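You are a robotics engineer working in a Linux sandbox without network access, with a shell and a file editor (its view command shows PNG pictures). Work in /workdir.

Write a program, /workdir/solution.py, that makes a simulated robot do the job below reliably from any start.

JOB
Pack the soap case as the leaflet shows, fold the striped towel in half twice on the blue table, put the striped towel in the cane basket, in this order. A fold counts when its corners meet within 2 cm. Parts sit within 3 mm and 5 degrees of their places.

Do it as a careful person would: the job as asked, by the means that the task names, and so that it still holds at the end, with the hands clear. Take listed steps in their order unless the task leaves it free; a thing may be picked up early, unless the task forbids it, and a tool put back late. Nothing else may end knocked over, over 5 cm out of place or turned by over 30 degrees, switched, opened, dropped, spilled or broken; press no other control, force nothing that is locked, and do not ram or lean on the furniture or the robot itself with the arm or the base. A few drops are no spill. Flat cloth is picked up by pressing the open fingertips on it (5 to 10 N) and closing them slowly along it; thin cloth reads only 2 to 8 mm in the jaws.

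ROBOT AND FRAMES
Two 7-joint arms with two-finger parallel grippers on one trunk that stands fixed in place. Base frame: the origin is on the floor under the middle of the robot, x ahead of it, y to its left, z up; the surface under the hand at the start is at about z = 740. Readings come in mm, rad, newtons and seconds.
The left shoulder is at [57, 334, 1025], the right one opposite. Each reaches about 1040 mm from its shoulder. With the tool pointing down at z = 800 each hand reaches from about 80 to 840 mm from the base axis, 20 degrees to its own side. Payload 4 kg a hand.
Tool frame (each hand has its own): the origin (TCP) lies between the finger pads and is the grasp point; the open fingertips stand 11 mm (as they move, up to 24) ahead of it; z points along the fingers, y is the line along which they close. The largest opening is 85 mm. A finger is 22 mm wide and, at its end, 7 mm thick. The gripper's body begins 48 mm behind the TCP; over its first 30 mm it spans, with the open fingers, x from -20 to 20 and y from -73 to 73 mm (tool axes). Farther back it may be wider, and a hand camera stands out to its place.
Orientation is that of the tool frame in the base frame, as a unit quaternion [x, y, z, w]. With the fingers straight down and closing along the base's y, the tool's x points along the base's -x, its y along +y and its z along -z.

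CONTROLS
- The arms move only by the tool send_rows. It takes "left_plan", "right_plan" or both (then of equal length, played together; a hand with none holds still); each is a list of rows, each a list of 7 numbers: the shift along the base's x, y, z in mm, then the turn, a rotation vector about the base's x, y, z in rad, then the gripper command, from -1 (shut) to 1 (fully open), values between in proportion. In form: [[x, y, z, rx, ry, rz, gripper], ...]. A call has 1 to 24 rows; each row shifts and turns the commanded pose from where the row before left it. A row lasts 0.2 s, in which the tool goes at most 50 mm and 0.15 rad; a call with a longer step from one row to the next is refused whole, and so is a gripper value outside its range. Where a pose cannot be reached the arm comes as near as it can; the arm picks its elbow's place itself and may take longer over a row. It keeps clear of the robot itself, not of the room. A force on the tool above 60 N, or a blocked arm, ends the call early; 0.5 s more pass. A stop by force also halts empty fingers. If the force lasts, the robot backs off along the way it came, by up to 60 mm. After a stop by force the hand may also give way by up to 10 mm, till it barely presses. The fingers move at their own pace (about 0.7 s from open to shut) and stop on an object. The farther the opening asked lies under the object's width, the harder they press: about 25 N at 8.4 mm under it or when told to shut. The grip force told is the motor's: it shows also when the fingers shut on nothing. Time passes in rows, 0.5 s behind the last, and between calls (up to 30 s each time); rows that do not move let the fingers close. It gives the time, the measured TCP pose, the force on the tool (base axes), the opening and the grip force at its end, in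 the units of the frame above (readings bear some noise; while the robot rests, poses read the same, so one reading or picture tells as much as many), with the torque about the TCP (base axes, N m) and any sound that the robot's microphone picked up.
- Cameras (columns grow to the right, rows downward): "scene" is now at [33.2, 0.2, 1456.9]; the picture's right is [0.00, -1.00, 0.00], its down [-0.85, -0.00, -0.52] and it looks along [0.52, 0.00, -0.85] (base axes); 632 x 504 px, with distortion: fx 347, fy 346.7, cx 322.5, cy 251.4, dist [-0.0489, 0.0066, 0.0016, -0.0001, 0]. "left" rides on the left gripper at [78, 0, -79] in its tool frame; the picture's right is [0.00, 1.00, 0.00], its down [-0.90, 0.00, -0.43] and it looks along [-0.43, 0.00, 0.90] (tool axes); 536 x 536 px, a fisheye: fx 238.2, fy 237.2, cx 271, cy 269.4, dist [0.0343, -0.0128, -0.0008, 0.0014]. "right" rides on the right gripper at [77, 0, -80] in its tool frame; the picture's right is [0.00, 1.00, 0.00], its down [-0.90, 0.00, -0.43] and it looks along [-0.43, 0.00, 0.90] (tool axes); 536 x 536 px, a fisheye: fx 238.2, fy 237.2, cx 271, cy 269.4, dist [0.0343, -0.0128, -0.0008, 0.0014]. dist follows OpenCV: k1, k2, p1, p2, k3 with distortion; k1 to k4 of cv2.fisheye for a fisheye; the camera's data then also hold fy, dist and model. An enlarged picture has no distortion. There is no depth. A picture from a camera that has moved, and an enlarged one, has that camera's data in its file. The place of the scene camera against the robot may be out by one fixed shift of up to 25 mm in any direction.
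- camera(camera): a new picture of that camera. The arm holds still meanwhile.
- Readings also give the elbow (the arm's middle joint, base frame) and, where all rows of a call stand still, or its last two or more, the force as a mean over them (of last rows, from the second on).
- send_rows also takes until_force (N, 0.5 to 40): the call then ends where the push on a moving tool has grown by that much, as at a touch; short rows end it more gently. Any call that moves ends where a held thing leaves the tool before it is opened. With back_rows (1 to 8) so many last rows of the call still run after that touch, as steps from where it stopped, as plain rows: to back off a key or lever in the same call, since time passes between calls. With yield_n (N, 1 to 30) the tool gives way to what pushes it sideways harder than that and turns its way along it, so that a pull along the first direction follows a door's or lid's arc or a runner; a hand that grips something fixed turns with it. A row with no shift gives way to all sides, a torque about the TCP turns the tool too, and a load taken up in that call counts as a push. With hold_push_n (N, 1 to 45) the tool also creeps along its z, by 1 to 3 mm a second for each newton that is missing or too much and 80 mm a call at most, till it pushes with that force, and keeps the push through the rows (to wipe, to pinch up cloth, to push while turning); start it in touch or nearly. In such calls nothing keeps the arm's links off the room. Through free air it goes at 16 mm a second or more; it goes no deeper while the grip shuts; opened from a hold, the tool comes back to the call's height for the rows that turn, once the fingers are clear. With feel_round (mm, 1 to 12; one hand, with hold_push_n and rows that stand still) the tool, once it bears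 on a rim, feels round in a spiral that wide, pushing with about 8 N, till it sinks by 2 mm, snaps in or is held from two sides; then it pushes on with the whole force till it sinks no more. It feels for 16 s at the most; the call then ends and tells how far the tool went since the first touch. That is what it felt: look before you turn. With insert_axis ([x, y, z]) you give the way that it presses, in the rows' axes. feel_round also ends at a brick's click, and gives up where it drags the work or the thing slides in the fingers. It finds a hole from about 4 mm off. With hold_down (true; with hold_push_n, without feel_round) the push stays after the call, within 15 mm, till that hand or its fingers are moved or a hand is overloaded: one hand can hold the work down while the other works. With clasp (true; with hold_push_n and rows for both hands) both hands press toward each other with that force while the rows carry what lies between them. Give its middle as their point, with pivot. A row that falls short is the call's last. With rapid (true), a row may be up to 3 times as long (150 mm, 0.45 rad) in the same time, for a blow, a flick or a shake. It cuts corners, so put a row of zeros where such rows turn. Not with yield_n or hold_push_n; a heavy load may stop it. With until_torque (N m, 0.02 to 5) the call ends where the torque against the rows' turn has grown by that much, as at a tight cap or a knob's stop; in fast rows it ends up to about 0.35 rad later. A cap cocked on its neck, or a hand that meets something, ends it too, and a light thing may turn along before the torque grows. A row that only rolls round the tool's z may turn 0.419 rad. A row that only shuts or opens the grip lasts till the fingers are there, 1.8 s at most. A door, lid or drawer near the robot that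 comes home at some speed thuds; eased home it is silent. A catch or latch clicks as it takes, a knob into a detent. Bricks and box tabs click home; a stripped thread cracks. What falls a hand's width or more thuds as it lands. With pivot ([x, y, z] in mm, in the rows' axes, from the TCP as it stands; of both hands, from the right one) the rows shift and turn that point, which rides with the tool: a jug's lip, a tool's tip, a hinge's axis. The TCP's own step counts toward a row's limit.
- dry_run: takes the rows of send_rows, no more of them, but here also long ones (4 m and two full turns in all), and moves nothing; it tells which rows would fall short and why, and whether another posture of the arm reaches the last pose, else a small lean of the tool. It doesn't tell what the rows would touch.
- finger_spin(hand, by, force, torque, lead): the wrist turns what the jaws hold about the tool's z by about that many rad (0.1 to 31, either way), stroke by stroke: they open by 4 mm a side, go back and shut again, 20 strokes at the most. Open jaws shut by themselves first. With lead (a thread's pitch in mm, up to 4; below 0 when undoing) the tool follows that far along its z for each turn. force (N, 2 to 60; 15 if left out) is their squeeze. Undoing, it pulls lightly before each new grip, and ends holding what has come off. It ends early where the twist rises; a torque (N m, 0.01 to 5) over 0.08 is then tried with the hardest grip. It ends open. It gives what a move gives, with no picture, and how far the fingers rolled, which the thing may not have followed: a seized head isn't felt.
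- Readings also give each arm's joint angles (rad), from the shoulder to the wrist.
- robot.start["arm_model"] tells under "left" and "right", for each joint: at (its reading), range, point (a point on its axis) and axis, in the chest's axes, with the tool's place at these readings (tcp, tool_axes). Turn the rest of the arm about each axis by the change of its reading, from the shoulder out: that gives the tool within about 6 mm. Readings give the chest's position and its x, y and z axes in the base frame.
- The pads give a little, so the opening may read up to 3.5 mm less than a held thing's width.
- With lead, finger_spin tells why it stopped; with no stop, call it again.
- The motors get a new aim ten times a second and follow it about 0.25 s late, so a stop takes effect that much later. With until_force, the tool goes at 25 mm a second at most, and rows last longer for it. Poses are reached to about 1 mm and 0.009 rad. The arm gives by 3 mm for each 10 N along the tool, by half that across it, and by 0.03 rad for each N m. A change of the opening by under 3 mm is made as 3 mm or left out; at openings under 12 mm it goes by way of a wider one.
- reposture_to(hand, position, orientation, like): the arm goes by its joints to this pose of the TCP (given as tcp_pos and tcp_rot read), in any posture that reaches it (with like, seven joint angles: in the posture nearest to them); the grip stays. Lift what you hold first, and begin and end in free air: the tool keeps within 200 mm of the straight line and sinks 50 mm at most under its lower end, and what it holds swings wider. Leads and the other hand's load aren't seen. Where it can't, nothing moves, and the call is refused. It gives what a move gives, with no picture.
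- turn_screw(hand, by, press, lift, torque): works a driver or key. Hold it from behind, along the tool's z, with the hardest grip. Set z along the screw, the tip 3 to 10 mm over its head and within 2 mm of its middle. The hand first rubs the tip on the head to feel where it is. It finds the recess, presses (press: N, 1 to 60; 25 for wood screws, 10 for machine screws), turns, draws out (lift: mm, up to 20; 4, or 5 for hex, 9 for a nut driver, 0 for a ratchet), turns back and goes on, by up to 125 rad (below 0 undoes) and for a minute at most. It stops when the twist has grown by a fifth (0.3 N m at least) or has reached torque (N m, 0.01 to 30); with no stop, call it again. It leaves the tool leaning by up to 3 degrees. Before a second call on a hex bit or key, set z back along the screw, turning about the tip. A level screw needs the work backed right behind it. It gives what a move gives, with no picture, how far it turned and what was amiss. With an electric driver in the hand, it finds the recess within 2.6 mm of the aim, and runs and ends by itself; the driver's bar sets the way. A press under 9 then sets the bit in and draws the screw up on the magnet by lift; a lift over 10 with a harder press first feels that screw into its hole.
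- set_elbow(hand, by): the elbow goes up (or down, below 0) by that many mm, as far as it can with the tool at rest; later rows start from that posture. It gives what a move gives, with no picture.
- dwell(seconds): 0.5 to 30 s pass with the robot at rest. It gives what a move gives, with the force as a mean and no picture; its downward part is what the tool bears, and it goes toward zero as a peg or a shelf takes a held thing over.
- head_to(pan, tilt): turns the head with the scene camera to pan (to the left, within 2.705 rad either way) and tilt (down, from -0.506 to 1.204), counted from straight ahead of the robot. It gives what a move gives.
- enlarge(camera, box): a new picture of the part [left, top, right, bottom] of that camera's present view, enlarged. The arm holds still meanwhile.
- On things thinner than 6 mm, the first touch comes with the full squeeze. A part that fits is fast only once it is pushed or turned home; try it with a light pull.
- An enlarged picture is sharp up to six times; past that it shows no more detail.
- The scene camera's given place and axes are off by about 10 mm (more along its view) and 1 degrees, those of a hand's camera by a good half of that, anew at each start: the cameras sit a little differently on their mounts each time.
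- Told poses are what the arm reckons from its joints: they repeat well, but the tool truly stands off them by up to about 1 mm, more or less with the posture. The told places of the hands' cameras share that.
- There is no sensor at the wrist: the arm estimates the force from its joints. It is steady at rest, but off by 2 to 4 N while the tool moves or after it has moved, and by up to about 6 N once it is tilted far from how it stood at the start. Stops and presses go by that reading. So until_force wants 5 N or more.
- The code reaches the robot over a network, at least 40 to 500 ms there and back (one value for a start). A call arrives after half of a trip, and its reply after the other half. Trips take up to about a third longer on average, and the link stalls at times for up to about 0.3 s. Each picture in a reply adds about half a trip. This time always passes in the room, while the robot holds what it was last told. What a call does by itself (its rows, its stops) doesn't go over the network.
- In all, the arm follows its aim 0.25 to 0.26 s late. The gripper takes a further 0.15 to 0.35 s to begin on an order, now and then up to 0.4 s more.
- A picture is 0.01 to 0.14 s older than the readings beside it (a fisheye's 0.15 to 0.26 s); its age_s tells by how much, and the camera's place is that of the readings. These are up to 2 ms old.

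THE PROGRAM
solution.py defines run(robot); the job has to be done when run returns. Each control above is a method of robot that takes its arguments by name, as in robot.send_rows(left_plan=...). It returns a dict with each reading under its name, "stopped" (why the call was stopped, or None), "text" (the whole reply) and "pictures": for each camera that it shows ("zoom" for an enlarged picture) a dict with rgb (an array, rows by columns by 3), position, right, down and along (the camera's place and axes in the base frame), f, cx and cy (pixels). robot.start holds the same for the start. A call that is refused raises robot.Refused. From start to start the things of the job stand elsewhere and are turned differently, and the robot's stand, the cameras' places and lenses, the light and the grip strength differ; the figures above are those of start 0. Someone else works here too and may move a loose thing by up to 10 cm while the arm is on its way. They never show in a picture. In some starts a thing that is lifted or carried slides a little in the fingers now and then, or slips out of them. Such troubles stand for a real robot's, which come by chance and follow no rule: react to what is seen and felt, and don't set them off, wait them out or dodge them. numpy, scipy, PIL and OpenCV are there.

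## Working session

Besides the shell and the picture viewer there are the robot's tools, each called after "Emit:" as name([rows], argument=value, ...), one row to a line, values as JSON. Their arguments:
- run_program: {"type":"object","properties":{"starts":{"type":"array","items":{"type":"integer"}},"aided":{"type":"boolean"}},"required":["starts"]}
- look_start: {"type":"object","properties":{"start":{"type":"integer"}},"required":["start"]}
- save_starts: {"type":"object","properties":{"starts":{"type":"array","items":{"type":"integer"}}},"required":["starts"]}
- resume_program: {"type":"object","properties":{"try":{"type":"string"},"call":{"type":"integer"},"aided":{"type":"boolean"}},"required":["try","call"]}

Start 0 reads:
time: 0.0
left_tcp_pos: [463.8, 283.4, 1055.9]
left_tcp_rot: [-0.001, 1.0, 0.0, 0.001]
left_contact_force: [0.0, 0.0, 0.0]
left_torque: [0.0, 0.0, 0.0]
left_opening: 85.2
left_grip_force: 0.0
left_joint angles: [-0.635, 0.436, -1.119, 1.527, 0.394, 1.424, 2.635]
left_elbow: [193.9, 439.9, 1407.9]
right_tcp_pos: [373.2, -44.0, 1056.6]
right_tcp_rot: [0.0, 1.0, 0.0, 0.0]
right_contact_force: [0.0, 0.0, 0.0]
right_torque: [0.0, 0.0, 0.0]
right_opening: 85.2
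right_grip_force: 0.1
right_joint angles: [0.627, 0.286, -0.148, 1.489, 0.042, 1.37, 2.363]
right_elbow: [158.9, -265.0, 1429.1]
chest position: [-0.1, 0.1, 1024.9]
chest axes: [[1.0, 0.0, 0.0], [0.0, 1.0, 0.0], [0.0, 0.0, 1.0]]
head pan, tilt: [0.002, 1.021]
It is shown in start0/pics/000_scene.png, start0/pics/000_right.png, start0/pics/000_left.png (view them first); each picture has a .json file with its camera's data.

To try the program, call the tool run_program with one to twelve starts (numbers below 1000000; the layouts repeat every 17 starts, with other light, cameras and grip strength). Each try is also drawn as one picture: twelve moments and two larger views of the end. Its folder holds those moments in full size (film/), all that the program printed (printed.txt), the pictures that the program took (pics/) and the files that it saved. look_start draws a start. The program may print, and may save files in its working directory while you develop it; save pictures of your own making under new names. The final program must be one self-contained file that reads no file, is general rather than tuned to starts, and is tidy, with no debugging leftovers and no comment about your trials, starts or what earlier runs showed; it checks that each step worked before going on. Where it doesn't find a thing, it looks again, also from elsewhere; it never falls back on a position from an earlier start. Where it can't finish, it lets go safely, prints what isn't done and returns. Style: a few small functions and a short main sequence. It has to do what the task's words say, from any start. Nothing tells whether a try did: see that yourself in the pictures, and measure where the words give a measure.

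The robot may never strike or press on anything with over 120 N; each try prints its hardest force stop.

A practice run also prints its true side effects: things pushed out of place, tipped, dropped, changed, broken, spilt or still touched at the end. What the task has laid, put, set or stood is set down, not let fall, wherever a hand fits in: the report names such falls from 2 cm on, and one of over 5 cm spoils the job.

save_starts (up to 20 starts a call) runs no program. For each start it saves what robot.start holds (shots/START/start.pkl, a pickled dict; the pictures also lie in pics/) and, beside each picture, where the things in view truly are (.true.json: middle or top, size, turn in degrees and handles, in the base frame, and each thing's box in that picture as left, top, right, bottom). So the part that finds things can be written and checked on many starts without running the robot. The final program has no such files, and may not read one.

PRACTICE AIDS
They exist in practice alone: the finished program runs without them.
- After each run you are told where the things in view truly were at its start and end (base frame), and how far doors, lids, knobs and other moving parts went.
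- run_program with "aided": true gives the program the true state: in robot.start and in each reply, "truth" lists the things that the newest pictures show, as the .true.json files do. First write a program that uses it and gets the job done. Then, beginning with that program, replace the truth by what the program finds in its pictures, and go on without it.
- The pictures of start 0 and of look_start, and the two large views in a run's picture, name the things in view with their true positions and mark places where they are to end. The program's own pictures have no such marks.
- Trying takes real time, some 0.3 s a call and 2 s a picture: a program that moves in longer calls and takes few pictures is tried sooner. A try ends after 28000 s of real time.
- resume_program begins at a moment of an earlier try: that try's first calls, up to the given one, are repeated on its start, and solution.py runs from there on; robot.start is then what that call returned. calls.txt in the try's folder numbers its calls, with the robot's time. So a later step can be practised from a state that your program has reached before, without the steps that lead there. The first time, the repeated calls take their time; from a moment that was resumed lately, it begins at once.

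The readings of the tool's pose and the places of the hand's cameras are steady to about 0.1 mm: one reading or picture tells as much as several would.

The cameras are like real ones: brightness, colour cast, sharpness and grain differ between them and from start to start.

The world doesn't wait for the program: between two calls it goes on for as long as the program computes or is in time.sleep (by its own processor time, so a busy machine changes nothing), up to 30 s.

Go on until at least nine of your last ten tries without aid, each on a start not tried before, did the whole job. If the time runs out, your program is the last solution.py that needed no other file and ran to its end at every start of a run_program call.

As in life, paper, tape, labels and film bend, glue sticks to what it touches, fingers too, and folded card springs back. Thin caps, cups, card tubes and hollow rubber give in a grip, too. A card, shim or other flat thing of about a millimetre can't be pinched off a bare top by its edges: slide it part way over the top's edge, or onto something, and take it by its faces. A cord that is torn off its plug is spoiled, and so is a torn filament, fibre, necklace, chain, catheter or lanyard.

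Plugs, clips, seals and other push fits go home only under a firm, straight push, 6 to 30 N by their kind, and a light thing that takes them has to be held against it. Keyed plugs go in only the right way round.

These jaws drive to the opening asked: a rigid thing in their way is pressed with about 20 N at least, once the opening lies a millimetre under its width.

```bash
cd /workdir; ls -laR . | head -50; cat start0/pics/*.json; nproc; python3 -V; python3 -c "import cv2, scipy, numpy; print(cv2.__version__, scipy.__version__, numpy.__version__)"; pip list 2>/dev/null
```

```text
.:
total 16
drwxr-xr-x  4 agent agent 4096 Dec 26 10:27 .
drwxr-xr-x 22 root  root  4096 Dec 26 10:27 ..
drwxr-xr-x  2 agent agent 4096 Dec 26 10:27 pics
drwxr-xr-x  3 agent agent 4096 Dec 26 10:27 start0

./pics:
total 8
drwxr-xr-x 2 agent agent 4096 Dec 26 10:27 .
drwxr-xr-x 4 agent agent 4096 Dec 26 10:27 ..

./start0:
total 12
drwxr-xr-x 3 agent agent 4096 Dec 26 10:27 .
drwxr-xr-x 4 agent agent 4096 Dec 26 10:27 ..
drwxr-xr-x 2 agent agent 4096 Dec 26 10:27 pics

./start0/pics:
total 1284
drwxr-xr-x 2 agent agent   4096 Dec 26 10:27 .
drwxr-xr-x 3 agent agent   4096 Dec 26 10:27 ..
-rw-r--r-- 1 agent agent    272 Jan  1  1970 000_left.json
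-rw-r--r-- 1 agent agent 414335 Jan  1  1970 000_left.png
-rw-r--r-- 1 agent agent    270 Jan  1  1970 000_right.json
-rw-r--r-- 1 agent agent 371266 Jan  1  1970 000_right.png
-rw-r--r-- 1 agent agent    268 Jan  1  1970 000_scene.json
-rw-r--r-- 1 agent agent 503286 Jan  1  1970 000_scene.png
{"position": [385.9, 283.3, 1134.8], "right": [-0.0007, 1.0, -0.0018], "down": [0.9022, 0.0014, 0.4313], "along": [0.4313, -0.0013, -0.9022], "f": 238.2, "cx": 271.0, "cy": 269.4, "fy": 237.2, "dist": [0.0343, -0.0128, -0.0008, 0.0014], "model": "fisheye", "age_s": 0.203}{"position": [296.4, -44.0, 1137.3], "right": [0.0011, 1.0, -0.0008], "down": [0.903, -0.0006, 0.4297], "along": [0.4297, -0.0013, -0.903], "f": 238.2, "cx": 271.0, "cy": 269.4, "fy": 237.2, "dist": [0.0343, -0.0128, -0.0008, 0.0014], "model": "fisheye", "age_s": 0.246}{"position": [33.2, 0.2, 1456.9], "right": [0.0023, -1.0, 0.0], "down": [-0.8531, -0.002, -0.5218], "along": [0.5218, 0.0012, -0.8531], "f": 347.0, "cx": 322.5, "cy": 251.4, "fy": 346.7, "dist": [-0.0489, 0.0066, 0.0016, -0.0001, 0], "model": "radial", "age_s": 0.031}2
Python 3.13.15
4.12.0 1.16.1 2.3.5
```

View /workdir/start0/pics/000_scene.png

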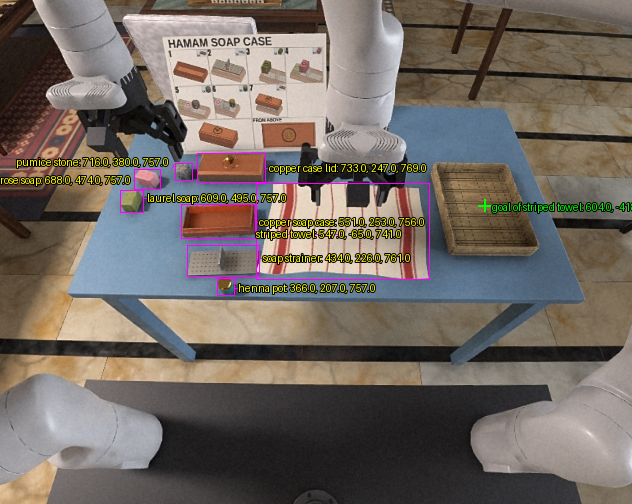

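View /workdir/start0/pics/000_right.png

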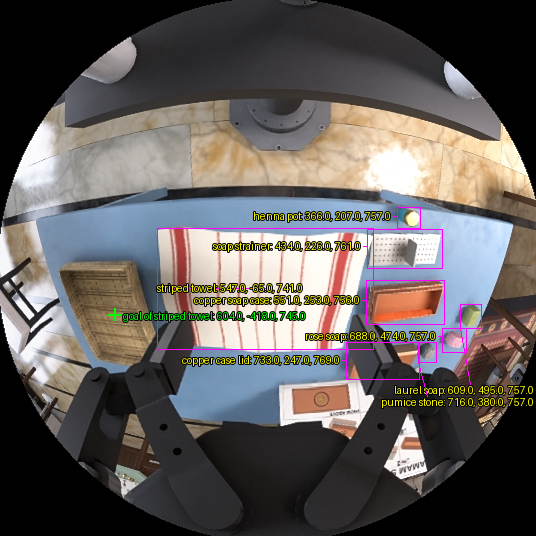

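View /workdir/start0/pics/000_left.png

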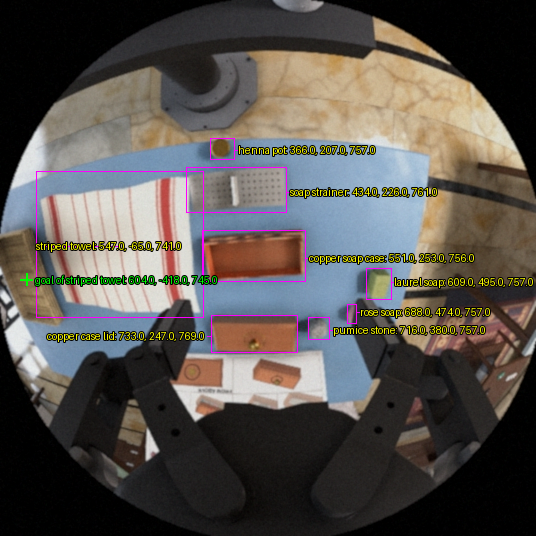

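Emit:
save_starts(starts=[0,1,2,3,4,5,6,7,8,9,10,11,12,13,14,15,16])

```text
shots/0: start.pkl, pics/000_scene.true.json, pics/000_right.true.json, pics/000_left.true.json
shots/1: start.pkl, pics/000_scene.true.json, pics/000_right.true.json, pics/000_left.true.json
shots/2: start.pkl, pics/000_scene.true.json, pics/000_right.true.json, pics/000_left.true.json
shots/3: start.pkl, pics/000_scene.true.json, pics/000_right.true.json, pics/000_left.true.json
shots/4: start.pkl, pics/000_scene.true.json, pics/000_right.true.json, pics/000_left.true.json
shots/5: start.pkl, pics/000_scene.true.json, pics/000_right.true.json, pics/000_left.true.json
shots/6: start.pkl, pics/000_scene.true.json, pics/000_right.true.json, pics/000_left.true.json
shots/7: start.pkl, pics/000_scene.true.json, pics/000_right.true.json, pics/000_left.true.json
shots/8: start.pkl, pics/000_scene.true.json, pics/000_right.true.json, pics/000_left.true.json
shots/9: start.pkl, pics/000_scene.true.json, pics/000_right.true.json, pics/000_left.true.json
shots/10: start.pkl, pics/000_scene.true.json, pics/000_right.true.json, pics/000_left.true.json
shots/11: start.pkl, pics/000_scene.true.json, pics/000_right.true.json, pics/000_left.true.json
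shots/12: start.pkl, pics/000_scene.true.json, pics/000_right.true.json, pics/000_left.true.json
shots/13: start.pkl, pics/000_scene.true.json, pics/000_right.true.json, pics/000_left.true.json
shots/14: start.pkl, pics/000_scene.true.json, pics/000_right.true.json, pics/000_left.true.json
shots/15: start.pkl, pics/000_scene.true.json, pics/000_right.true.json, pics/000_left.true.json
shots/16: start.pkl, pics/000_scene.true.json, pics/000_right.true.json, pics/000_left.true.json
```

Emit:
look_start(start=1)

```text
time: 0.0
left_tcp_pos: [480.5, 254.5, 1061.5]
left_tcp_rot: [0.0, 1.0, 0.0, 0.0]
left_contact_force: [0.0, 0.0, 0.0]
left_torque: [0.0, 0.0, 0.0]
left_opening: 85.1
left_grip_force: 0.1
left_joint angles: [-0.424, 0.417, -0.908, 1.449, 0.328, 1.435, 2.656]
left_elbow: [208.0, 405.8, 1412.0]
right_tcp_pos: [435.0, -149.0, 1087.1]
right_tcp_rot: [-0.001, 1.0, 0.0, 0.0]
right_contact_force: [0.0, 0.0, 0.0]
right_torque: [0.0, 0.0, 0.0]
right_opening: 85.1
right_grip_force: 0.1
right_joint angles: [-0.052, 0.323, -0.707, 1.419, 0.209, 1.475, 2.492]
right_elbow: [190.0, -344.0, 1425.1]
chest position: [0.1, 0.0, 1024.8]
chest axes: [[1.0, 0.0004, 0.0], [-0.0004, 1.0, 0.0], [0.0, 0.0, 1.0]]
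head pan, tilt: [0.003, 0.787]
pictures: runs/002_start1/pics/000_scene.png, runs/002_start1/pics/000_right.png, runs/002_start1/pics/000_left.png
```

```bash
cd /workdir; cat shots/0/pics/000_scene.true.json; echo; python3 -c "
import pickle
s=pickle.load(open('shots/0/start.pkl','rb'))
for k,v in s.items():
    if k=='pictures':
        for c,p in v.items(): print(c,{a:(b if a!='rgb' else b.shape) for a,b in p.items()})
    else: print(k,repr(v))
"
mkdir -p my; python3 -c "
from PIL import Image
for n,ss in enumerate([range(0,6),range(6,12),range(12,17)]):
    im=Image.new('RGB',(632*3,504*2))
    for i,s in enumerate(ss):
        im.paste(Image.open(f'shots/{s}/pics/000_scene.png'),(632*(i%3),504*(i//3)))
    im.save(f'my/ov{n}.png')
"
```

```text
{"time_s": 0.0, "things": [{"name": "copper soap case", "centre": [551.0, 253.0, 756.0], "size": [175.0, 79.0, 32.0], "yaw": -86.0, "tilt": 0, "foot_top_z": [740.0, 772.0], "box": [181, 204, 255, 238]}, {"name": "soap strainer", "centre": [434.0, 226.0, 761.0], "size": [161.0, 65.0, 42.0], "yaw": -87.0, "tilt": 0, "foot_top_z": [740.0, 782.0], "box": [187, 245, 259, 276]}, {"name": "laurel soap", "centre": [609.0, 495.0, 757.0], "size": [33.0, 52.0, 34.0], "yaw": 88.0, "tilt": 0, "foot_top_z": [740.0, 774.0], "box": [120, 190, 143, 212]}, {"name": "rose soap", "centre": [688.0, 474.0, 757.0], "size": [33.0, 52.0, 34.0], "yaw": 161.0, "tilt": 0, "foot_top_z": [740.0, 774.0], "box": [134, 169, 160, 189]}, {"name": "pumice stone", "centre": [716.0, 380.0, 757.0], "size": [40.0, 40.0, 34.0], "yaw": -65.0, "tilt": 0, "foot_top_z": [740.0, 774.0], "box": [175, 163, 192, 180]}, {"name": "henna pot", "centre": [366.0, 207.0, 757.0], "size": [30.0, 30.0, 35.0], "yaw": 81.0, "tilt": 0, "foot_top_z": [740.0, 775.0], "box": [217, 278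, 234, 295]}, {"name": "copper case lid", "centre": [733.0, 247.0, 769.0], "size": [175.0, 79.0, 59.0], "yaw": -90.0, "tilt": 0, "foot_top_z": [740.0, 799.0], "box": [197, 153, 265, 182]}, {"name": "striped towel", "centre": [547.0, -65.0, 741.0], "corners": [[401.0, -255.0, 741.0], [678.0, -271.0, 741.0], [686.0, 130.0, 741.0], [410.0, 145.0, 748.0]], "top_z": 748.0, "own_corners": [[410.0, 145.0, 748.0], [401.0, -255.0, 741.0], [678.0, -271.0, 741.0], [686.0, 130.0, 741.0]], "lies_open": 1.0, "box": [256, 183, 429, 279]}, {"name": "blue table", "top": [700.0, -20.0, 740.0], "size": [1180.0, 680.0], "yaw": -90.0}, {"name": "hamam basket", "top": [604.0, -418.0, 745.0], "size": [200.0, 270.0], "yaw": -89.0}]}
stopped None
text 'time: 0.0\nleft_tcp_pos: [463.8, 283.4, 1055.9]\nleft_tcp_rot: [-0.001, 1.0, 0.0, 0.001]\nleft_contact_force: [0.0, 0.0, 0.0]\nleft_torque: [0.0, 0.0, 0.0]\nleft_opening: 85.2\nleft_grip_force: 0.0\nleft_joint angles: [-0.635, 0.436, -1.119, 1.527, 0.394, 1.424, 2.635]\nleft_elbow: [193.9, 439.9, 1407.9]\nright_tcp_pos: [373.2, -44.0, 1056.6]\nright_tcp_rot: [0.0, 1.0, 0.0, 0.0]\nright_contact_force: [0.0, 0.0, 0.0]\nright_torque: [0.0, 0.0, 0.0]\nright_opening: 85.2\nright_grip_force: 0.1\nright_joint angles: [0.627, 0.286, -0.148, 1.489, 0.042, 1.37, 2.363]\nright_elbow: [158.9, -265.0, 1429.1]\nchest position: [-0.1, 0.1, 1024.9]\nchest axes: [[1.0, 0.0, 0.0], [0.0, 1.0, 0.0], [0.0, 0.0, 1.0]]\nhead pan, tilt: [0.002, 1.021]'
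time 0.0
left_tcp_pos [463.8, 283.4, 1055.9]
left_tcp_rot [-0.001, 1.0, 0.0, 0.001]
left_contact_force [0.0, 0.0, 0.0]
left_torque [0.0, 0.0, 0.0]
left_opening 85.2
left_grip_force 0.0
left_joint angles [-0.635, 0.436, -1.119, 1.527, 0.394, 1.424, 2.635]
left_elbow [193.9, 439.9, 1407.9]
right_tcp_pos [373.2, -44.0, 1056.6]
right_tcp_rot [0.0, 1.0, 0.0, 0.0]
right_contact_force [0.0, 0.0, 0.0]
right_torque [0.0, 0.0, 0.0]
right_opening 85.2
right_grip_force 0.1
right_joint angles [0.627, 0.286, -0.148, 1.489, 0.042, 1.37, 2.363]
right_elbow [158.9, -265.0, 1429.1]
chest position [-0.1, 0.1, 1024.9]
chest axes [[1.0, 0.0, 0.0], [0.0, 1.0, 0.0], [0.0, 0.0, 1.0]]
head pan, tilt [0.002, 1.021]
scene {'position': array([3.3200e+01, 2.0000e-01, 1.4569e+03]), 'right': array([ 0.0023, -1.    ,  0.    ]), 'down': array([-0.8531, -0.002 , -0.5218]), 'along': array([ 0.5218,  0.0012, -0.8531]), 'f': 347.0, 'cx': 322.5, 'cy': 251.4, 'fy': 346.7, 'dist': array([-0.0489,  0.0066,  0.0016, -0.0001,  0.    ]), 'model': 'radial', 'age_s': 0.031, 'rgb': (504, 632, 3)}
right {'position': array([ 296.4,  -44. , 1137.3]), 'right': array([ 1.1e-03,  1.0e+00, -8.0e-04]), 'down': array([ 9.030e-01, -6.000e-04,  4.297e-01]), 'along': array([ 0.4297, -0.0013, -0.903 ]), 'f': 238.2, 'cx': 271.0, 'cy': 269.4, 'fy': 237.2, 'dist': array([ 0.0343, -0.0128, -0.0008,  0.0014]), 'model': 'fisheye', 'age_s': 0.246, 'rgb': (536, 536, 3)}
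left {'position': array([ 385.9,  283.3, 1134.8]), 'right': array([-7.0e-04,  1.0e+00, -1.8e-03]), 'down': array([0.9022, 0.0014, 0.4313]), 'along': array([ 0.4313, -0.0013, -0.9022]), 'f': 238.2, 'cx': 271.0, 'cy': 269.4, 'fy': 237.2, 'dist': array([ 0.0343, -0.0128, -0.0008,  0.0014]), 'model': 'fisheye', 'age_s': 0.203, 'rgb': (536, 536, 3)}
arm_model {'left': {'at': [-0.63495, 0.43668, -1.11911, 1.52751, 0.39497, 1.42349, 2.63597], 'range': [[-3.05433, 3.05433], [-2.19911, 2.19911], [-3.05433, 3.05433], [0.03491, 2.53073], [-3.05433, 3.05433], [-2.04204, 2.04204], [-3.05433, 3.05433]], 'point': [[60.0, 330.0, -128.4], [56.8, 334.3, 0.0], [124.7, 392.2, 190.6], [193.8, 439.7, 383.7], [371.8, 334.7, 355.8], [463.4, 283.9, 340.5], [463.6, 283.6, 173.0]], 'axis': [[0.0, 0.0, -1.0], [-0.5932, 0.8051, 0.0], [0.3405, 0.2509, 0.9061], [0.3974, 0.835, -0.3806], [0.8661, -0.4783, -0.1452], [0.4835, 0.8754, 0.0001], [0.0014, -0.0007, -1.0]], 'slides': [False, False, False, False, False, False, False], 'tcp': [463.8, 283.5, 31.0], 'tool_axes': [[-1.0, -0.001, -0.0014], [-0.001, 1.0, -0.0007], [0.0014, -0.0007, -1.0]]}, 'right': {'at': [0.62745, 0.28658, -0.14818, 1.48789, 0.04241, 1.37026, 2.363], 'range': [[-3.05433, 3.05433], [-2.19911, 2.19911], [-3.05433, 3.05433], [0.03491, 2.53073], [-3.05433, 3.05433], [-2.04204, 2.04204], [-3.05433, 3.05433]], 'point': [[60.0, -330.0, -128.4], [63.2, -334.4, 0.0], [115.0, -304.6, 201.8], [158.7, -265.1, 403.9], [299.8, -117.2, 362.6], [373.6, -44.2, 341.5], [373.5, -44.1, 174.0]], 'axis': [[0.0, 0.0, 1.0], [-0.587, 0.8096, 0.0], [-0.2288, -0.1659, -0.9592], [-0.6952, 0.7176, 0.0417], [-0.698, -0.6878, 0.1992], [-0.7019, 0.7123, 0.0002], [0.0002, -0.0001, 1.0]], 'slides': [False, False, False, False, False, False, False], 'tcp': [373.4, -44.1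, 32.0], 'tool_axes': [[-1.0, 0.0005, 0.0002], [0.0005, 1.0, 0.0001], [-0.0002, 0.0001, -1.0]]}}
```

View /workdir/my/ov0.png

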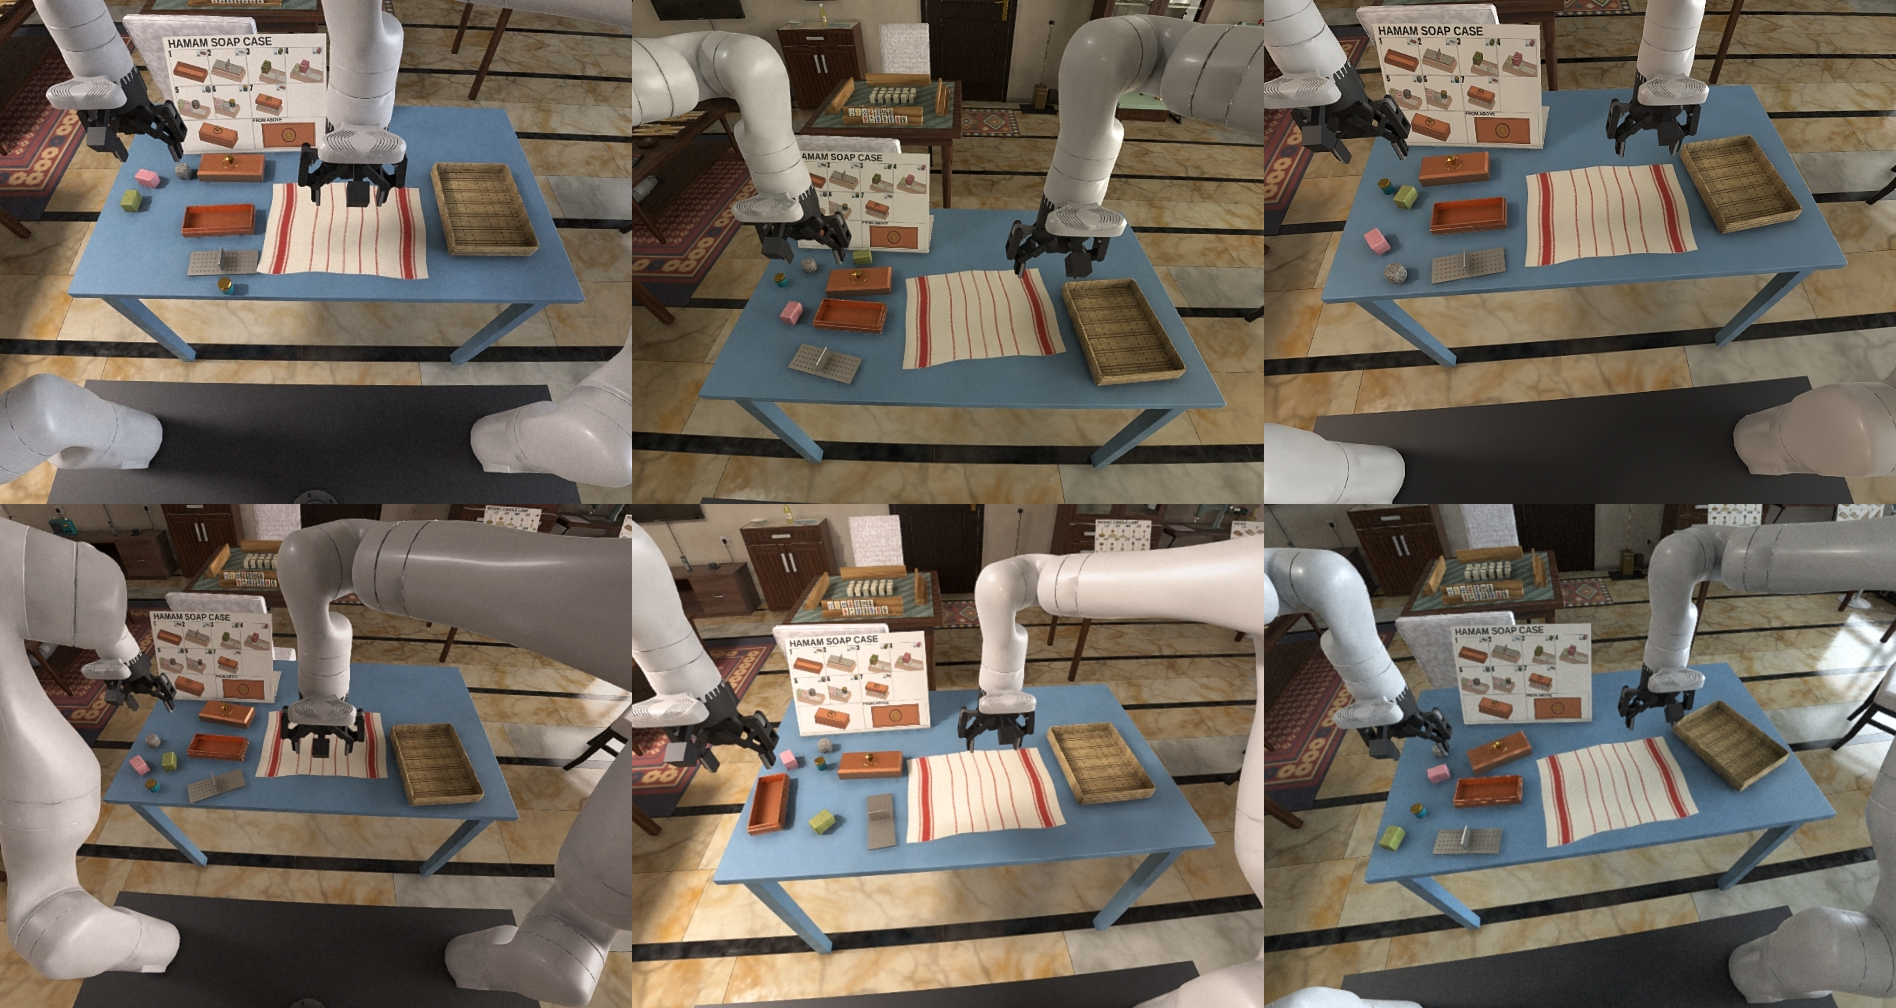

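View /workdir/my/ov1.png

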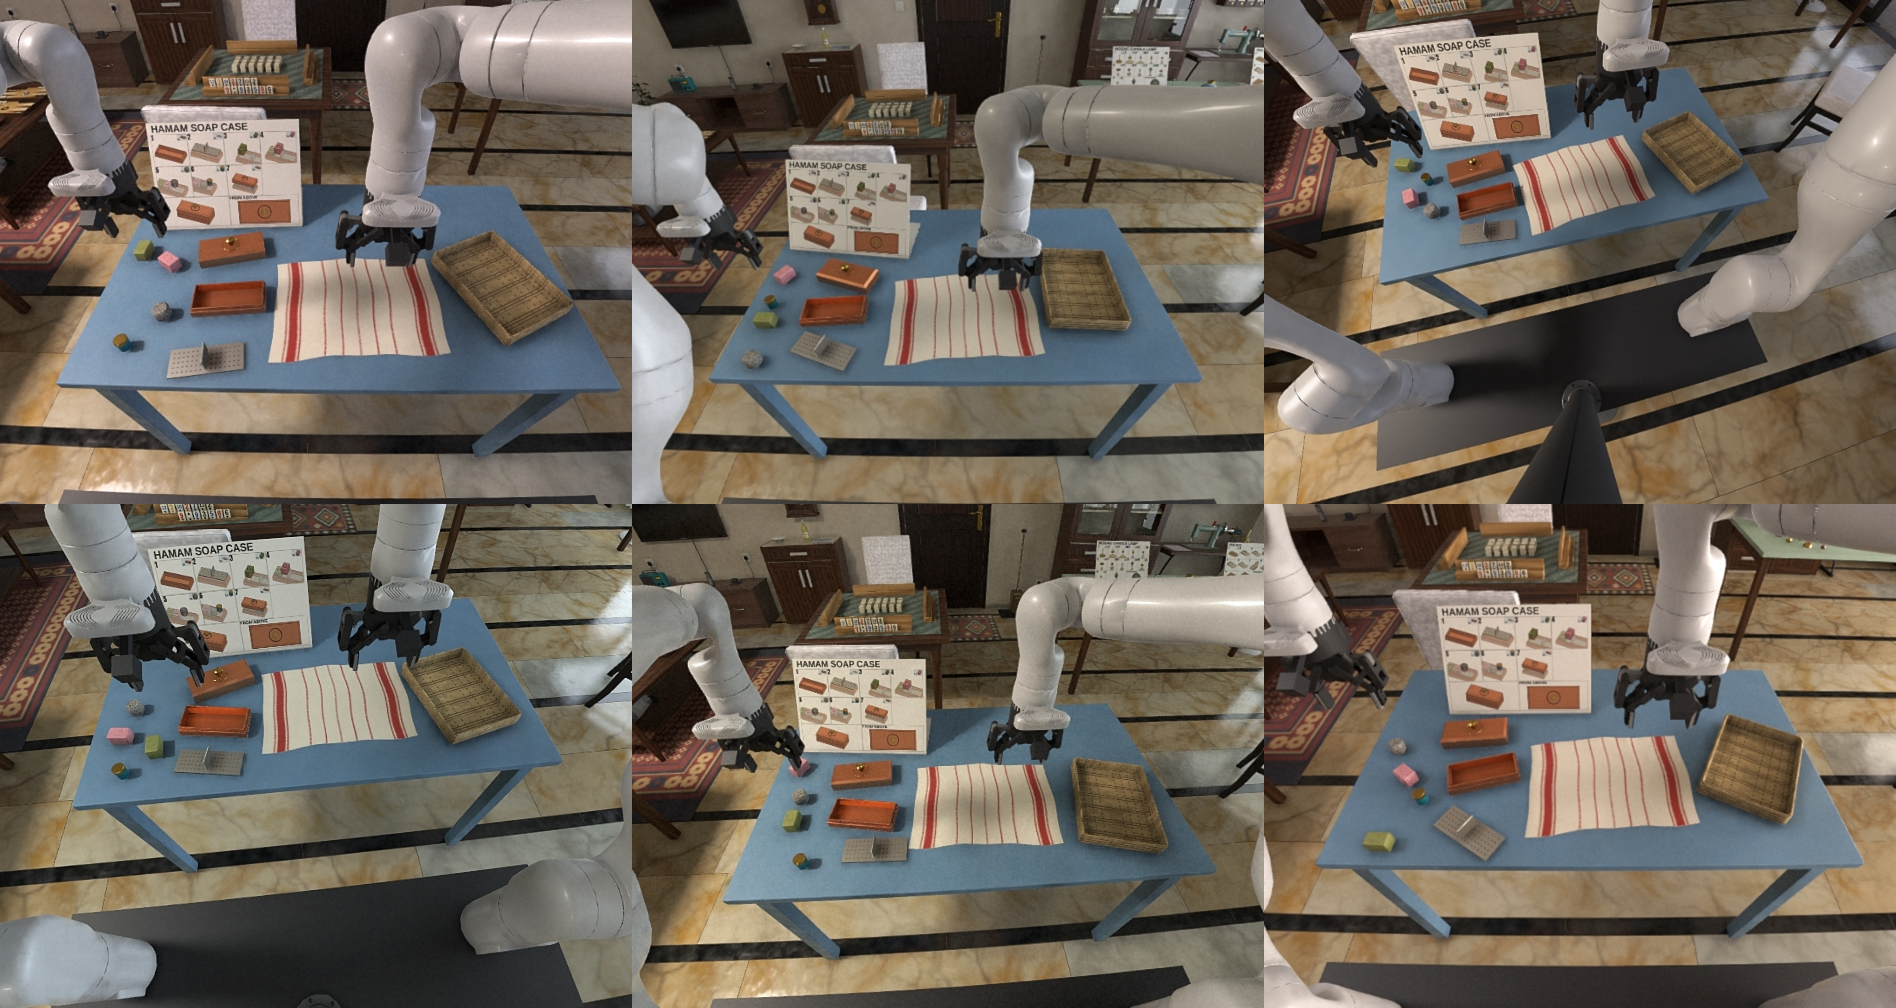

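View /workdir/my/ov2.png

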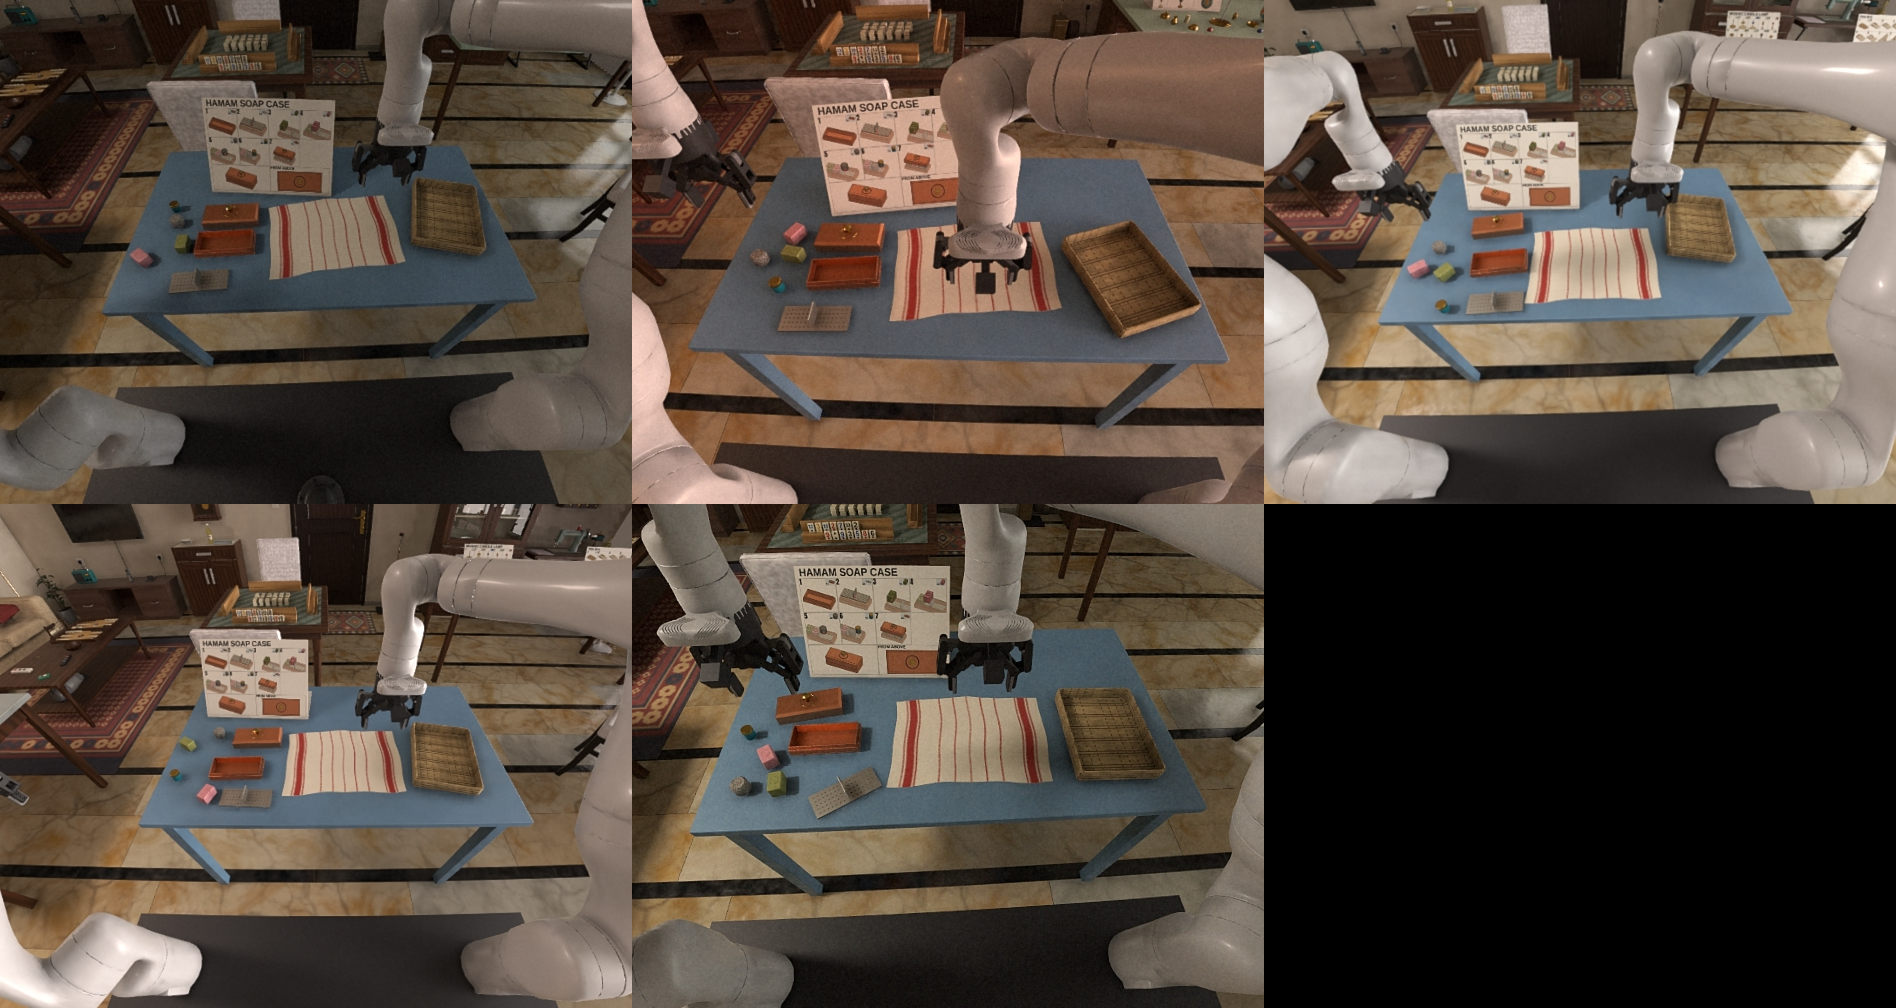

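```bash
cd /workdir; python3 -c "
import json,pickle,numpy as np
for s in range(17):
    T={}
    for c in ['scene','left','right']:
        for t in json.load(open(f'shots/{s}/pics/000_{c}.true.json'))['things']: T[t['name']]=t
    st=pickle.load(open(f'shots/{s}/start.pkl','rb'))
    o=[]
    for n,t in T.items():
        p=t.get('centre',t.get('top'))
        o.append(f\"{n.split()[-1] if 'soap' not in n.split()[-1] else n.split()[0]}:{int(p[0])},{int(p[1])},{int(t.get('yaw',0))}\")
    print(s,' '.join(o), T['blue table']['top'][2])
    print('    ',[list(map(int,c)) for c in T['striped towel']['own_corners']], 'cam',st['pictures']['scene']['position'],st['pictures']['scene']['f'],st['pictures']['left']['f'],st['pictures']['left']['rgb'].shape)
"
cat > solution.py <<'E'
import numpy as np
def run(robot):
    print([a for a in dir(robot) if not a.startswith('_')])
    print(robot.start.get('truth'))
    r=robot.enlarge(camera='scene',box=[160,30,330,155])
    print(r['text']); print({k:(v if k!='rgb' else v.shape) for k,v in r['pictures']['zoom'].items()})
    for b in ([165,45,245,90],[245,45,330,90],[165,80,245,125],[245,80,330,125],[170,112,250,155],[245,112,330,155]):
        robot.enlarge(camera='scene',box=b)
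E
```

```text
0 case:551,253,-86 strainer:434,226,-87 laurel:609,495,88 rose:688,474,161 stone:716,380,-65 pot:366,207,81 lid:733,247,-90 towel:547,-65,0 table:700,-20,-90 basket:604,-418,-89 740.0
     [[410, 145, 748], [401, -255, 741], [678, -271, 741], [686, 130, 741]] cam [3.3200e+01 2.0000e-01 1.4569e+03] 347.0 238.2 (536, 536, 3)
1 case:564,273,-94 strainer:435,306,-103 laurel:773,286,14 rose:566,430,-101 stone:734,440,49 pot:675,502,-1 lid:678,273,-85 towel:596,-67,0 table:700,-20,-90 basket:542,-417,-85 basket:542,-417,-85 740.0
     [[427, 121, 741], [480, -276, 741], [756, -250, 741], [703, 147, 741]] cam [5.3600e+01 4.0000e-01 1.4804e+03] 329.0 238.2 (536, 536, 3)
2 case:592,217,-88 strainer:460,210,-83 laurel:662,383,-109 rose:531,425,-54 stone:444,364,18 pot:701,440,90 lid:752,269,-87 towel:599,-119,0 table:750,-70,-90 basket:655,-466,-81 basket:655,-466,-81 740.0
     [[448, 84, 741], [464, -317, 741], [742, -316, 741], [725, 85, 741]] cam [  32.7   -8.7 1456.8] 351.6 238.2 (536, 536, 3)
3 case:598,331,-93 strainer:463,303,115 laurel:531,466,-72 rose:514,555,-40 stone:610,552,90 pot:444,484,111 lid:746,337,-100 towel:653,-6,0 table:750,30,-90 basket:573,-345,-84 leaflet:922,396,-91 740.0
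     [[502, 197, 741], [518, -204, 741], [796, -203, 741], [779, 197, 741]] cam [  43.5    4.2 1467.4] 288.1 238.2 (536, 536, 3)
4 case:604,452,-171 strainer:535,155,7 laurel:531,298,-133 rose:756,441,122 stone:808,344,-121 pot:732,341,23 lid:719,194,88 towel:620,-111,0 table:750,-70,-90 basket:683,-460,-87 basket:683,-460,-87 740.0
     [[466, 90, 741], [488, -311, 741], [765, -306, 741], [743, 95, 741]] cam [  52.8   -9.9 1479.9] 334.5 238.2 (536, 536, 3)
5 case:550,194,87 strainer:416,240,-97 laurel:443,425,-107 rose:628,340,-164 stone:716,350,-43 pot:512,373,172 lid:685,169,-70 towel:536,-146,0 table:700,-120,-90 basket:624,-521,-67 basket:624,-521,-67 740.0
     [[374, 48, 741], [412, -351, 741], [689, -335, 741], [649, 63, 741]] cam [  45.3  -14.7 1470.7] 312.5 238.2 (536, 536, 3)
6 case:564,241,-85 strainer:410,264,-81 laurel:720,509,87 rose:678,423,146 stone:522,394,14 pot:439,457,161 lid:727,264,-77 towel:563,-69,0 table:700,-20,-90 basket:618,-430,-64 leaflet:920,291,-87 740.0
     [[407, 130, 741], [433, -270, 741], [710, -263, 741], [685, 137, 741]] cam [ 5.1000e+01 -3.0000e-01  1.4767e+03] 347.6 238.2 (536, 536, 3)
7 case:597,359,-86 strainer:480,360,-109 laurel:562,544,179 rose:734,557,60 stone:446,528,8 pot:625,553,-151 lid:732,356,-109 towel:600,1,0 table:750,30,-90 basket:680,-337,-94 leaflet:939,376,-97 basket:680,-337,-94 740.0
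     [[441, 198, 741], [473, -202, 741], [750, -191, 741], [718, 209, 741]] cam [  56.5    2.4 1484.9] 328.4 238.2 (536, 536, 3)
8 case:539,154,-87 strainer:435,165,-97 laurel:749,412,-21 rose:604,386,101 stone:540,321,-22 pot:666,335,7 lid:674,178,-83 towel:560,-150,0 table:700,-120,-90 basket:581,-533,-73 740.0
     [[393, 40, 741], [441, -358, 741], [718, -335, 741], [669, 63, 741]] cam [  19.   -18.2 1447.1] 271.2 238.2 (536, 536, 3)
9 case:604,203,-99 strainer:486,213,-100 laurel:537,351,-83 rose:580,443,174 stone:673,423,94 pot:474,421,-168 lid:751,197,-70 towel:649,-118,0 table:750,-70,-90 basket:635,-458,-76 740.0
     [[498, 85, 741], [514, -316, 741], [791, -316, 741], [775, 85, 741]] cam [  36.1   -9.8 1460.1] 344.5 238.2 (536, 536, 3)
10 case:564,225,-99 strainer:462,183,-91 laurel:552,416,91 rose:751,453,-118 stone:632,416,-154 pot:432,358,63 lid:709,248,-86 towel:600,-112,0 table:700,-70,-90 basket:562,-476,-104 basket:562,-476,-104 leaflet:913,255,-95 740.0
     [[462, 100, 741], [453, -301, 741], [730, -318, 741], [739, 83, 741]] cam [  52.4   -7.8 1479.1] 312.6 238.2 (536, 536, 3)
11 case:589,248,-75 strainer:430,254,-122 laurel:397,443,-2 rose:580,443,-36 stone:678,500,-173 pot:515,385,-86 lid:729,295,95 towel:579,-69,0 table:700,-20,-90 basket:614,-440,-117 740.0
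     [[418, 126, 741], [455, -274, 741], [731, -259, 741], [693, 139, 741]] cam [ 4.7500e+01 -8.0000e-01  1.4721e+03] 356.5 238.2 (536, 536, 3)
12 case:561,268,-88 strainer:438,326,-87 laurel:561,397,-87 rose:515,510,-37 stone:653,439,-3 pot:718,461,-87 lid:671,265,-89 towel:604,-62,0 table:700,-20,-90 basket:653,-432,-103 basket:653,-432,-103 740.0
     [[438, 128, 741], [485, -270, 741], [761, -247, 741], [714, 151, 741]] cam [  39.2   -3.7 1462.8] 287.0 238.2 (536, 536, 3)
13 case:553,304,-85 strainer:430,349,-88 laurel:607,453,169 rose:679,471,-117 stone:594,540,-21 pot:511,464,57 lid:670,315,-90 towel:594,-16,0 table:700,30,-90 basket:562,-390,-71 740.0
     [[430, 176, 741], [473, -223, 741], [749, -203, 741], [706, 195, 741]] cam [  45.6    1.5 1469.8] 359.3 238.2 (536, 536, 3)
14 case:592,254,-84 strainer:454,245,-87 laurel:557,419,50 rose:572,507,-144 stone:659,466,87 pot:437,390,78 lid:754,284,-83 towel:599,-44,0 table:750,-20,-90 basket:732,-415,-101 basket:732,-415,-101 740.0
     [[452, 162, 741], [460, -239, 741], [737, -244, 741], [729, 157, 741]] cam [  44.8   -2.3 1468.9] 287.6 238.2 (536, 536, 3)
15 case:604,310,-89 strainer:493,261,-92 laurel:717,522,150 rose:498,386,-113 stone:774,414,88 pot:572,513,-79 lid:748,261,-89 towel:652,-54,0 table:750,-20,-90 basket:651,-405,-101 basket:651,-405,-101 740.0
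     [[501, 149, 741], [517, -252, 741], [794, -251, 741], [778, 149, 741]] cam [  47.8   -0.  1472.4] 267.7 238.2 (536, 536, 3)
16 case:591,302,-89 strainer:437,235,119 laurel:458,397,101 rose:537,437,123 stone:455,482,86 pot:618,509,-173 lid:708,364,-80 towel:587,-70,0 table:700,-20,-90 basket:577,-427,-91 740.0
     [[445, 140, 741], [443, -262, 741], [720, -273, 741], [722, 127, 741]] cam [  39.2   -4.1 1462.7] 344.2 238.2 (536, 536, 3)
```

Emit:
run_program(starts=[0], aided=true)

```text
start 0: the program ran to its end; ended at 3 s after 7 calls; force stops 0; side effects: none; picture: runs/003_start0/film.png
truly, at the start (base frame, mm): copper soap case middle [551.0, 253.0, 756.0], turned -86.0 degrees; soap strainer middle [434.0, 226.0, 761.0], turned -87.0 degrees; laurel soap middle [609.0, 495.0, 757.0], turned 88.0 degrees; rose soap middle [688.0, 474.0, 757.0], turned 161.0 degrees; pumice stone middle [716.0, 380.0, 757.0], turned -65.0 degrees; henna pot middle [366.0, 207.0, 757.0], turned 81.0 degrees; copper case lid middle [733.0, 247.0, 769.0], turned -90.0 degrees; striped towel middle [547.0, -65.0, 741.0], its own corners [[410.0, 145.0, 748.0], [401.0, -255.0, 741.0], [678.0, -271.0, 741.0], [686.0, 130.0, 741.0]], 100% lying open; blue table top [700.0, -20.0, 740.0], turned -90.0 degrees; hamam basket top [604.0, -418.0, 745.0], turned -89.0 degrees
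truly, at the end (base frame, mm): copper soap case middle [551.0, 253.0, 756.0], turned -86.0 degrees; soap strainer middle [434.0, 226.0, 761.0], turned -87.0 degrees; laurel soap middle [609.0, 495.0, 757.0], turned 88.0 degrees; rose soap middle [688.0, 474.0, 757.0], turned 161.0 degrees; pumice stone middle [716.0, 380.0, 757.0], turned -65.0 degrees; henna pot middle [366.0, 207.0, 757.0], turned 81.0 degrees; copper case lid middle [733.0, 247.0, 769.0], turned -90.0 degrees; striped towel middle [547.0, -65.0, 741.0], its own corners [[410.0, 145.0, 748.0], [401.0, -255.0, 741.0], [678.0, -271.0, 741.0], [686.0, 130.0, 741.0]], 100% lying open; blue table top [700.0, -20.0, 740.0], turned -90.0 degrees; hamam basket top [604.0, -418.0, 745.0], turned -89.0 degrees
['Refused', 'start']
[{'name': 'copper soap case', 'centre': [551.0, 253.0, 756.0], 'size': [175.0, 79.0, 32.0], 'yaw': -86.0, 'tilt': 0, 'foot_top_z': [740.0, 772.0]}, {'name': 'soap strainer', 'centre': [434.0, 226.0, 761.0], 'size': [161.0, 65.0, 42.0], 'yaw': -87.0, 'tilt': 0, 'foot_top_z': [740.0, 782.0]}, {'name': 'laurel soap', 'centre': [609.0, 495.0, 757.0], 'size': [33.0, 52.0, 34.0], 'yaw': 88.0, 'tilt': 0, 'foot_top_z': [740.0, 774.0]}, {'name': 'rose soap', 'centre': [688.0, 474.0, 757.0], 'size': [33.0, 52.0, 34.0], 'yaw': 161.0, 'tilt': 0, 'foot_top_z': [740.0, 774.0]}, {'name': 'pumice stone', 'centre': [716.0, 380.0, 757.0], 'size': [40.0, 40.0, 34.0], 'yaw': -65.0, 'tilt': 0, 'foot_top_z': [740.0, 774.0]}, {'name': 'henna pot', 'centre': [366.0, 207.0, 757.0], 'size': [30.0, 30.0, 35.0], 'yaw': 81.0, 'tilt': 0, 'foot_top_z': [740.0, 775.0]}, {'name': 'copper case lid', 'centre': [733.0, 247.0, 769.0], 'size': [175.0, 79.0, 59.0], 'yaw': -90.0, 'tilt': 0, 'foot_top_z': [740.0, 799.0]},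 {'name': 'striped towel', 'centre': [547.0, -65.0, 741.0], 'corners': [[401.0, -255.0, 741.0], [678.0, -271.0, 741.0], [686.0, 130.0, 741.0], [410.0, 145.0, 748.0]], 'top_z': 748.0, 'own_corners': [[410.0, 145.0, 748.0], [401.0, -255.0, 741.0], [678.0, -271.0, 741.0], [686.0, 130.0, 741.0]], 'lies_open': 1.0}, {'name': 'blue table', 'top': [700.0, -20.0, 740.0], 'size': [1180.0, 680.0], 'yaw': -90.0}, {'name': 'hamam basket', 'top': [604.0, -418.0, 745.0], 'size': [200.0, 270.0], 'yaw': -89.0}]
3.60 times; it has an f, cx and cy of its own
{'position': array([3.3200e+01, 2.0000e-01, 1.4569e+03]), 'right': array([ 0.0024, -1.    ,  0.    ]), 'down': array([-0.8531, -0.002 , -0.5218]), 'along': array([ 0.5218,  0.0012, -0.8531]), 'f': 1249.6, 'cx': 604.2, 'cy': 839.5, 'age_s': 0.025, 'rgb': (504, 632, 3)}
```

```bash
cd /workdir; ls -R runs/003_start0; cat runs/003_start0/calls.txt; python3 -c "
from PIL import Image
import glob
fs=sorted(glob.glob('runs/003_start0/pics/*zoom*.png'))
print(fs)
im=Image.new('RGB',(632*3,504*2))
for i,f in enumerate(fs[1:]):
    im.paste(Image.open(f),(632*(i//2),504*(i%2)))
im.save('my/leaf.png')
Image.open(fs[0]).resize((1264,1008),Image.LANCZOS).save('my/leaf0.png')
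"
```

```text
runs/003_start0:
calls.txt
film
film.png
pics
printed.txt
solution.py

runs/003_start0/film:
00_0s.png
01_0s.png
02_0s.png
03_0s.png
04_0s.png
05_0s.png
06_3s.png
07_3s.png
08_3s.png
09_3s.png
10_3s.png
11_3s.png

runs/003_start0/pics:
000_left.json
000_left.png
000_right.json
000_right.png
000_scene.json
000_scene.png
001_zoom.json
001_zoom.png
002_zoom.json
002_zoom.png
003_zoom.json
003_zoom.png
004_zoom.json
004_zoom.png
005_zoom.json
005_zoom.png
006_zoom.json
006_zoom.png
007_zoom.json
007_zoom.png
1 0.2 s enlarge
2 0.6 s enlarge
3 0.9 s enlarge
4 1.4 s enlarge
5 1.7 s enlarge
6 2.1 s enlarge
7 2.5 s enlarge
['runs/003_start0/pics/001_zoom.png', 'runs/003_start0/pics/002_zoom.png', 'runs/003_start0/pics/003_zoom.png', 'runs/003_start0/pics/004_zoom.png', 'runs/003_start0/pics/005_zoom.png', 'runs/003_start0/pics/006_zoom.png', 'runs/003_start0/pics/007_zoom.png']
```

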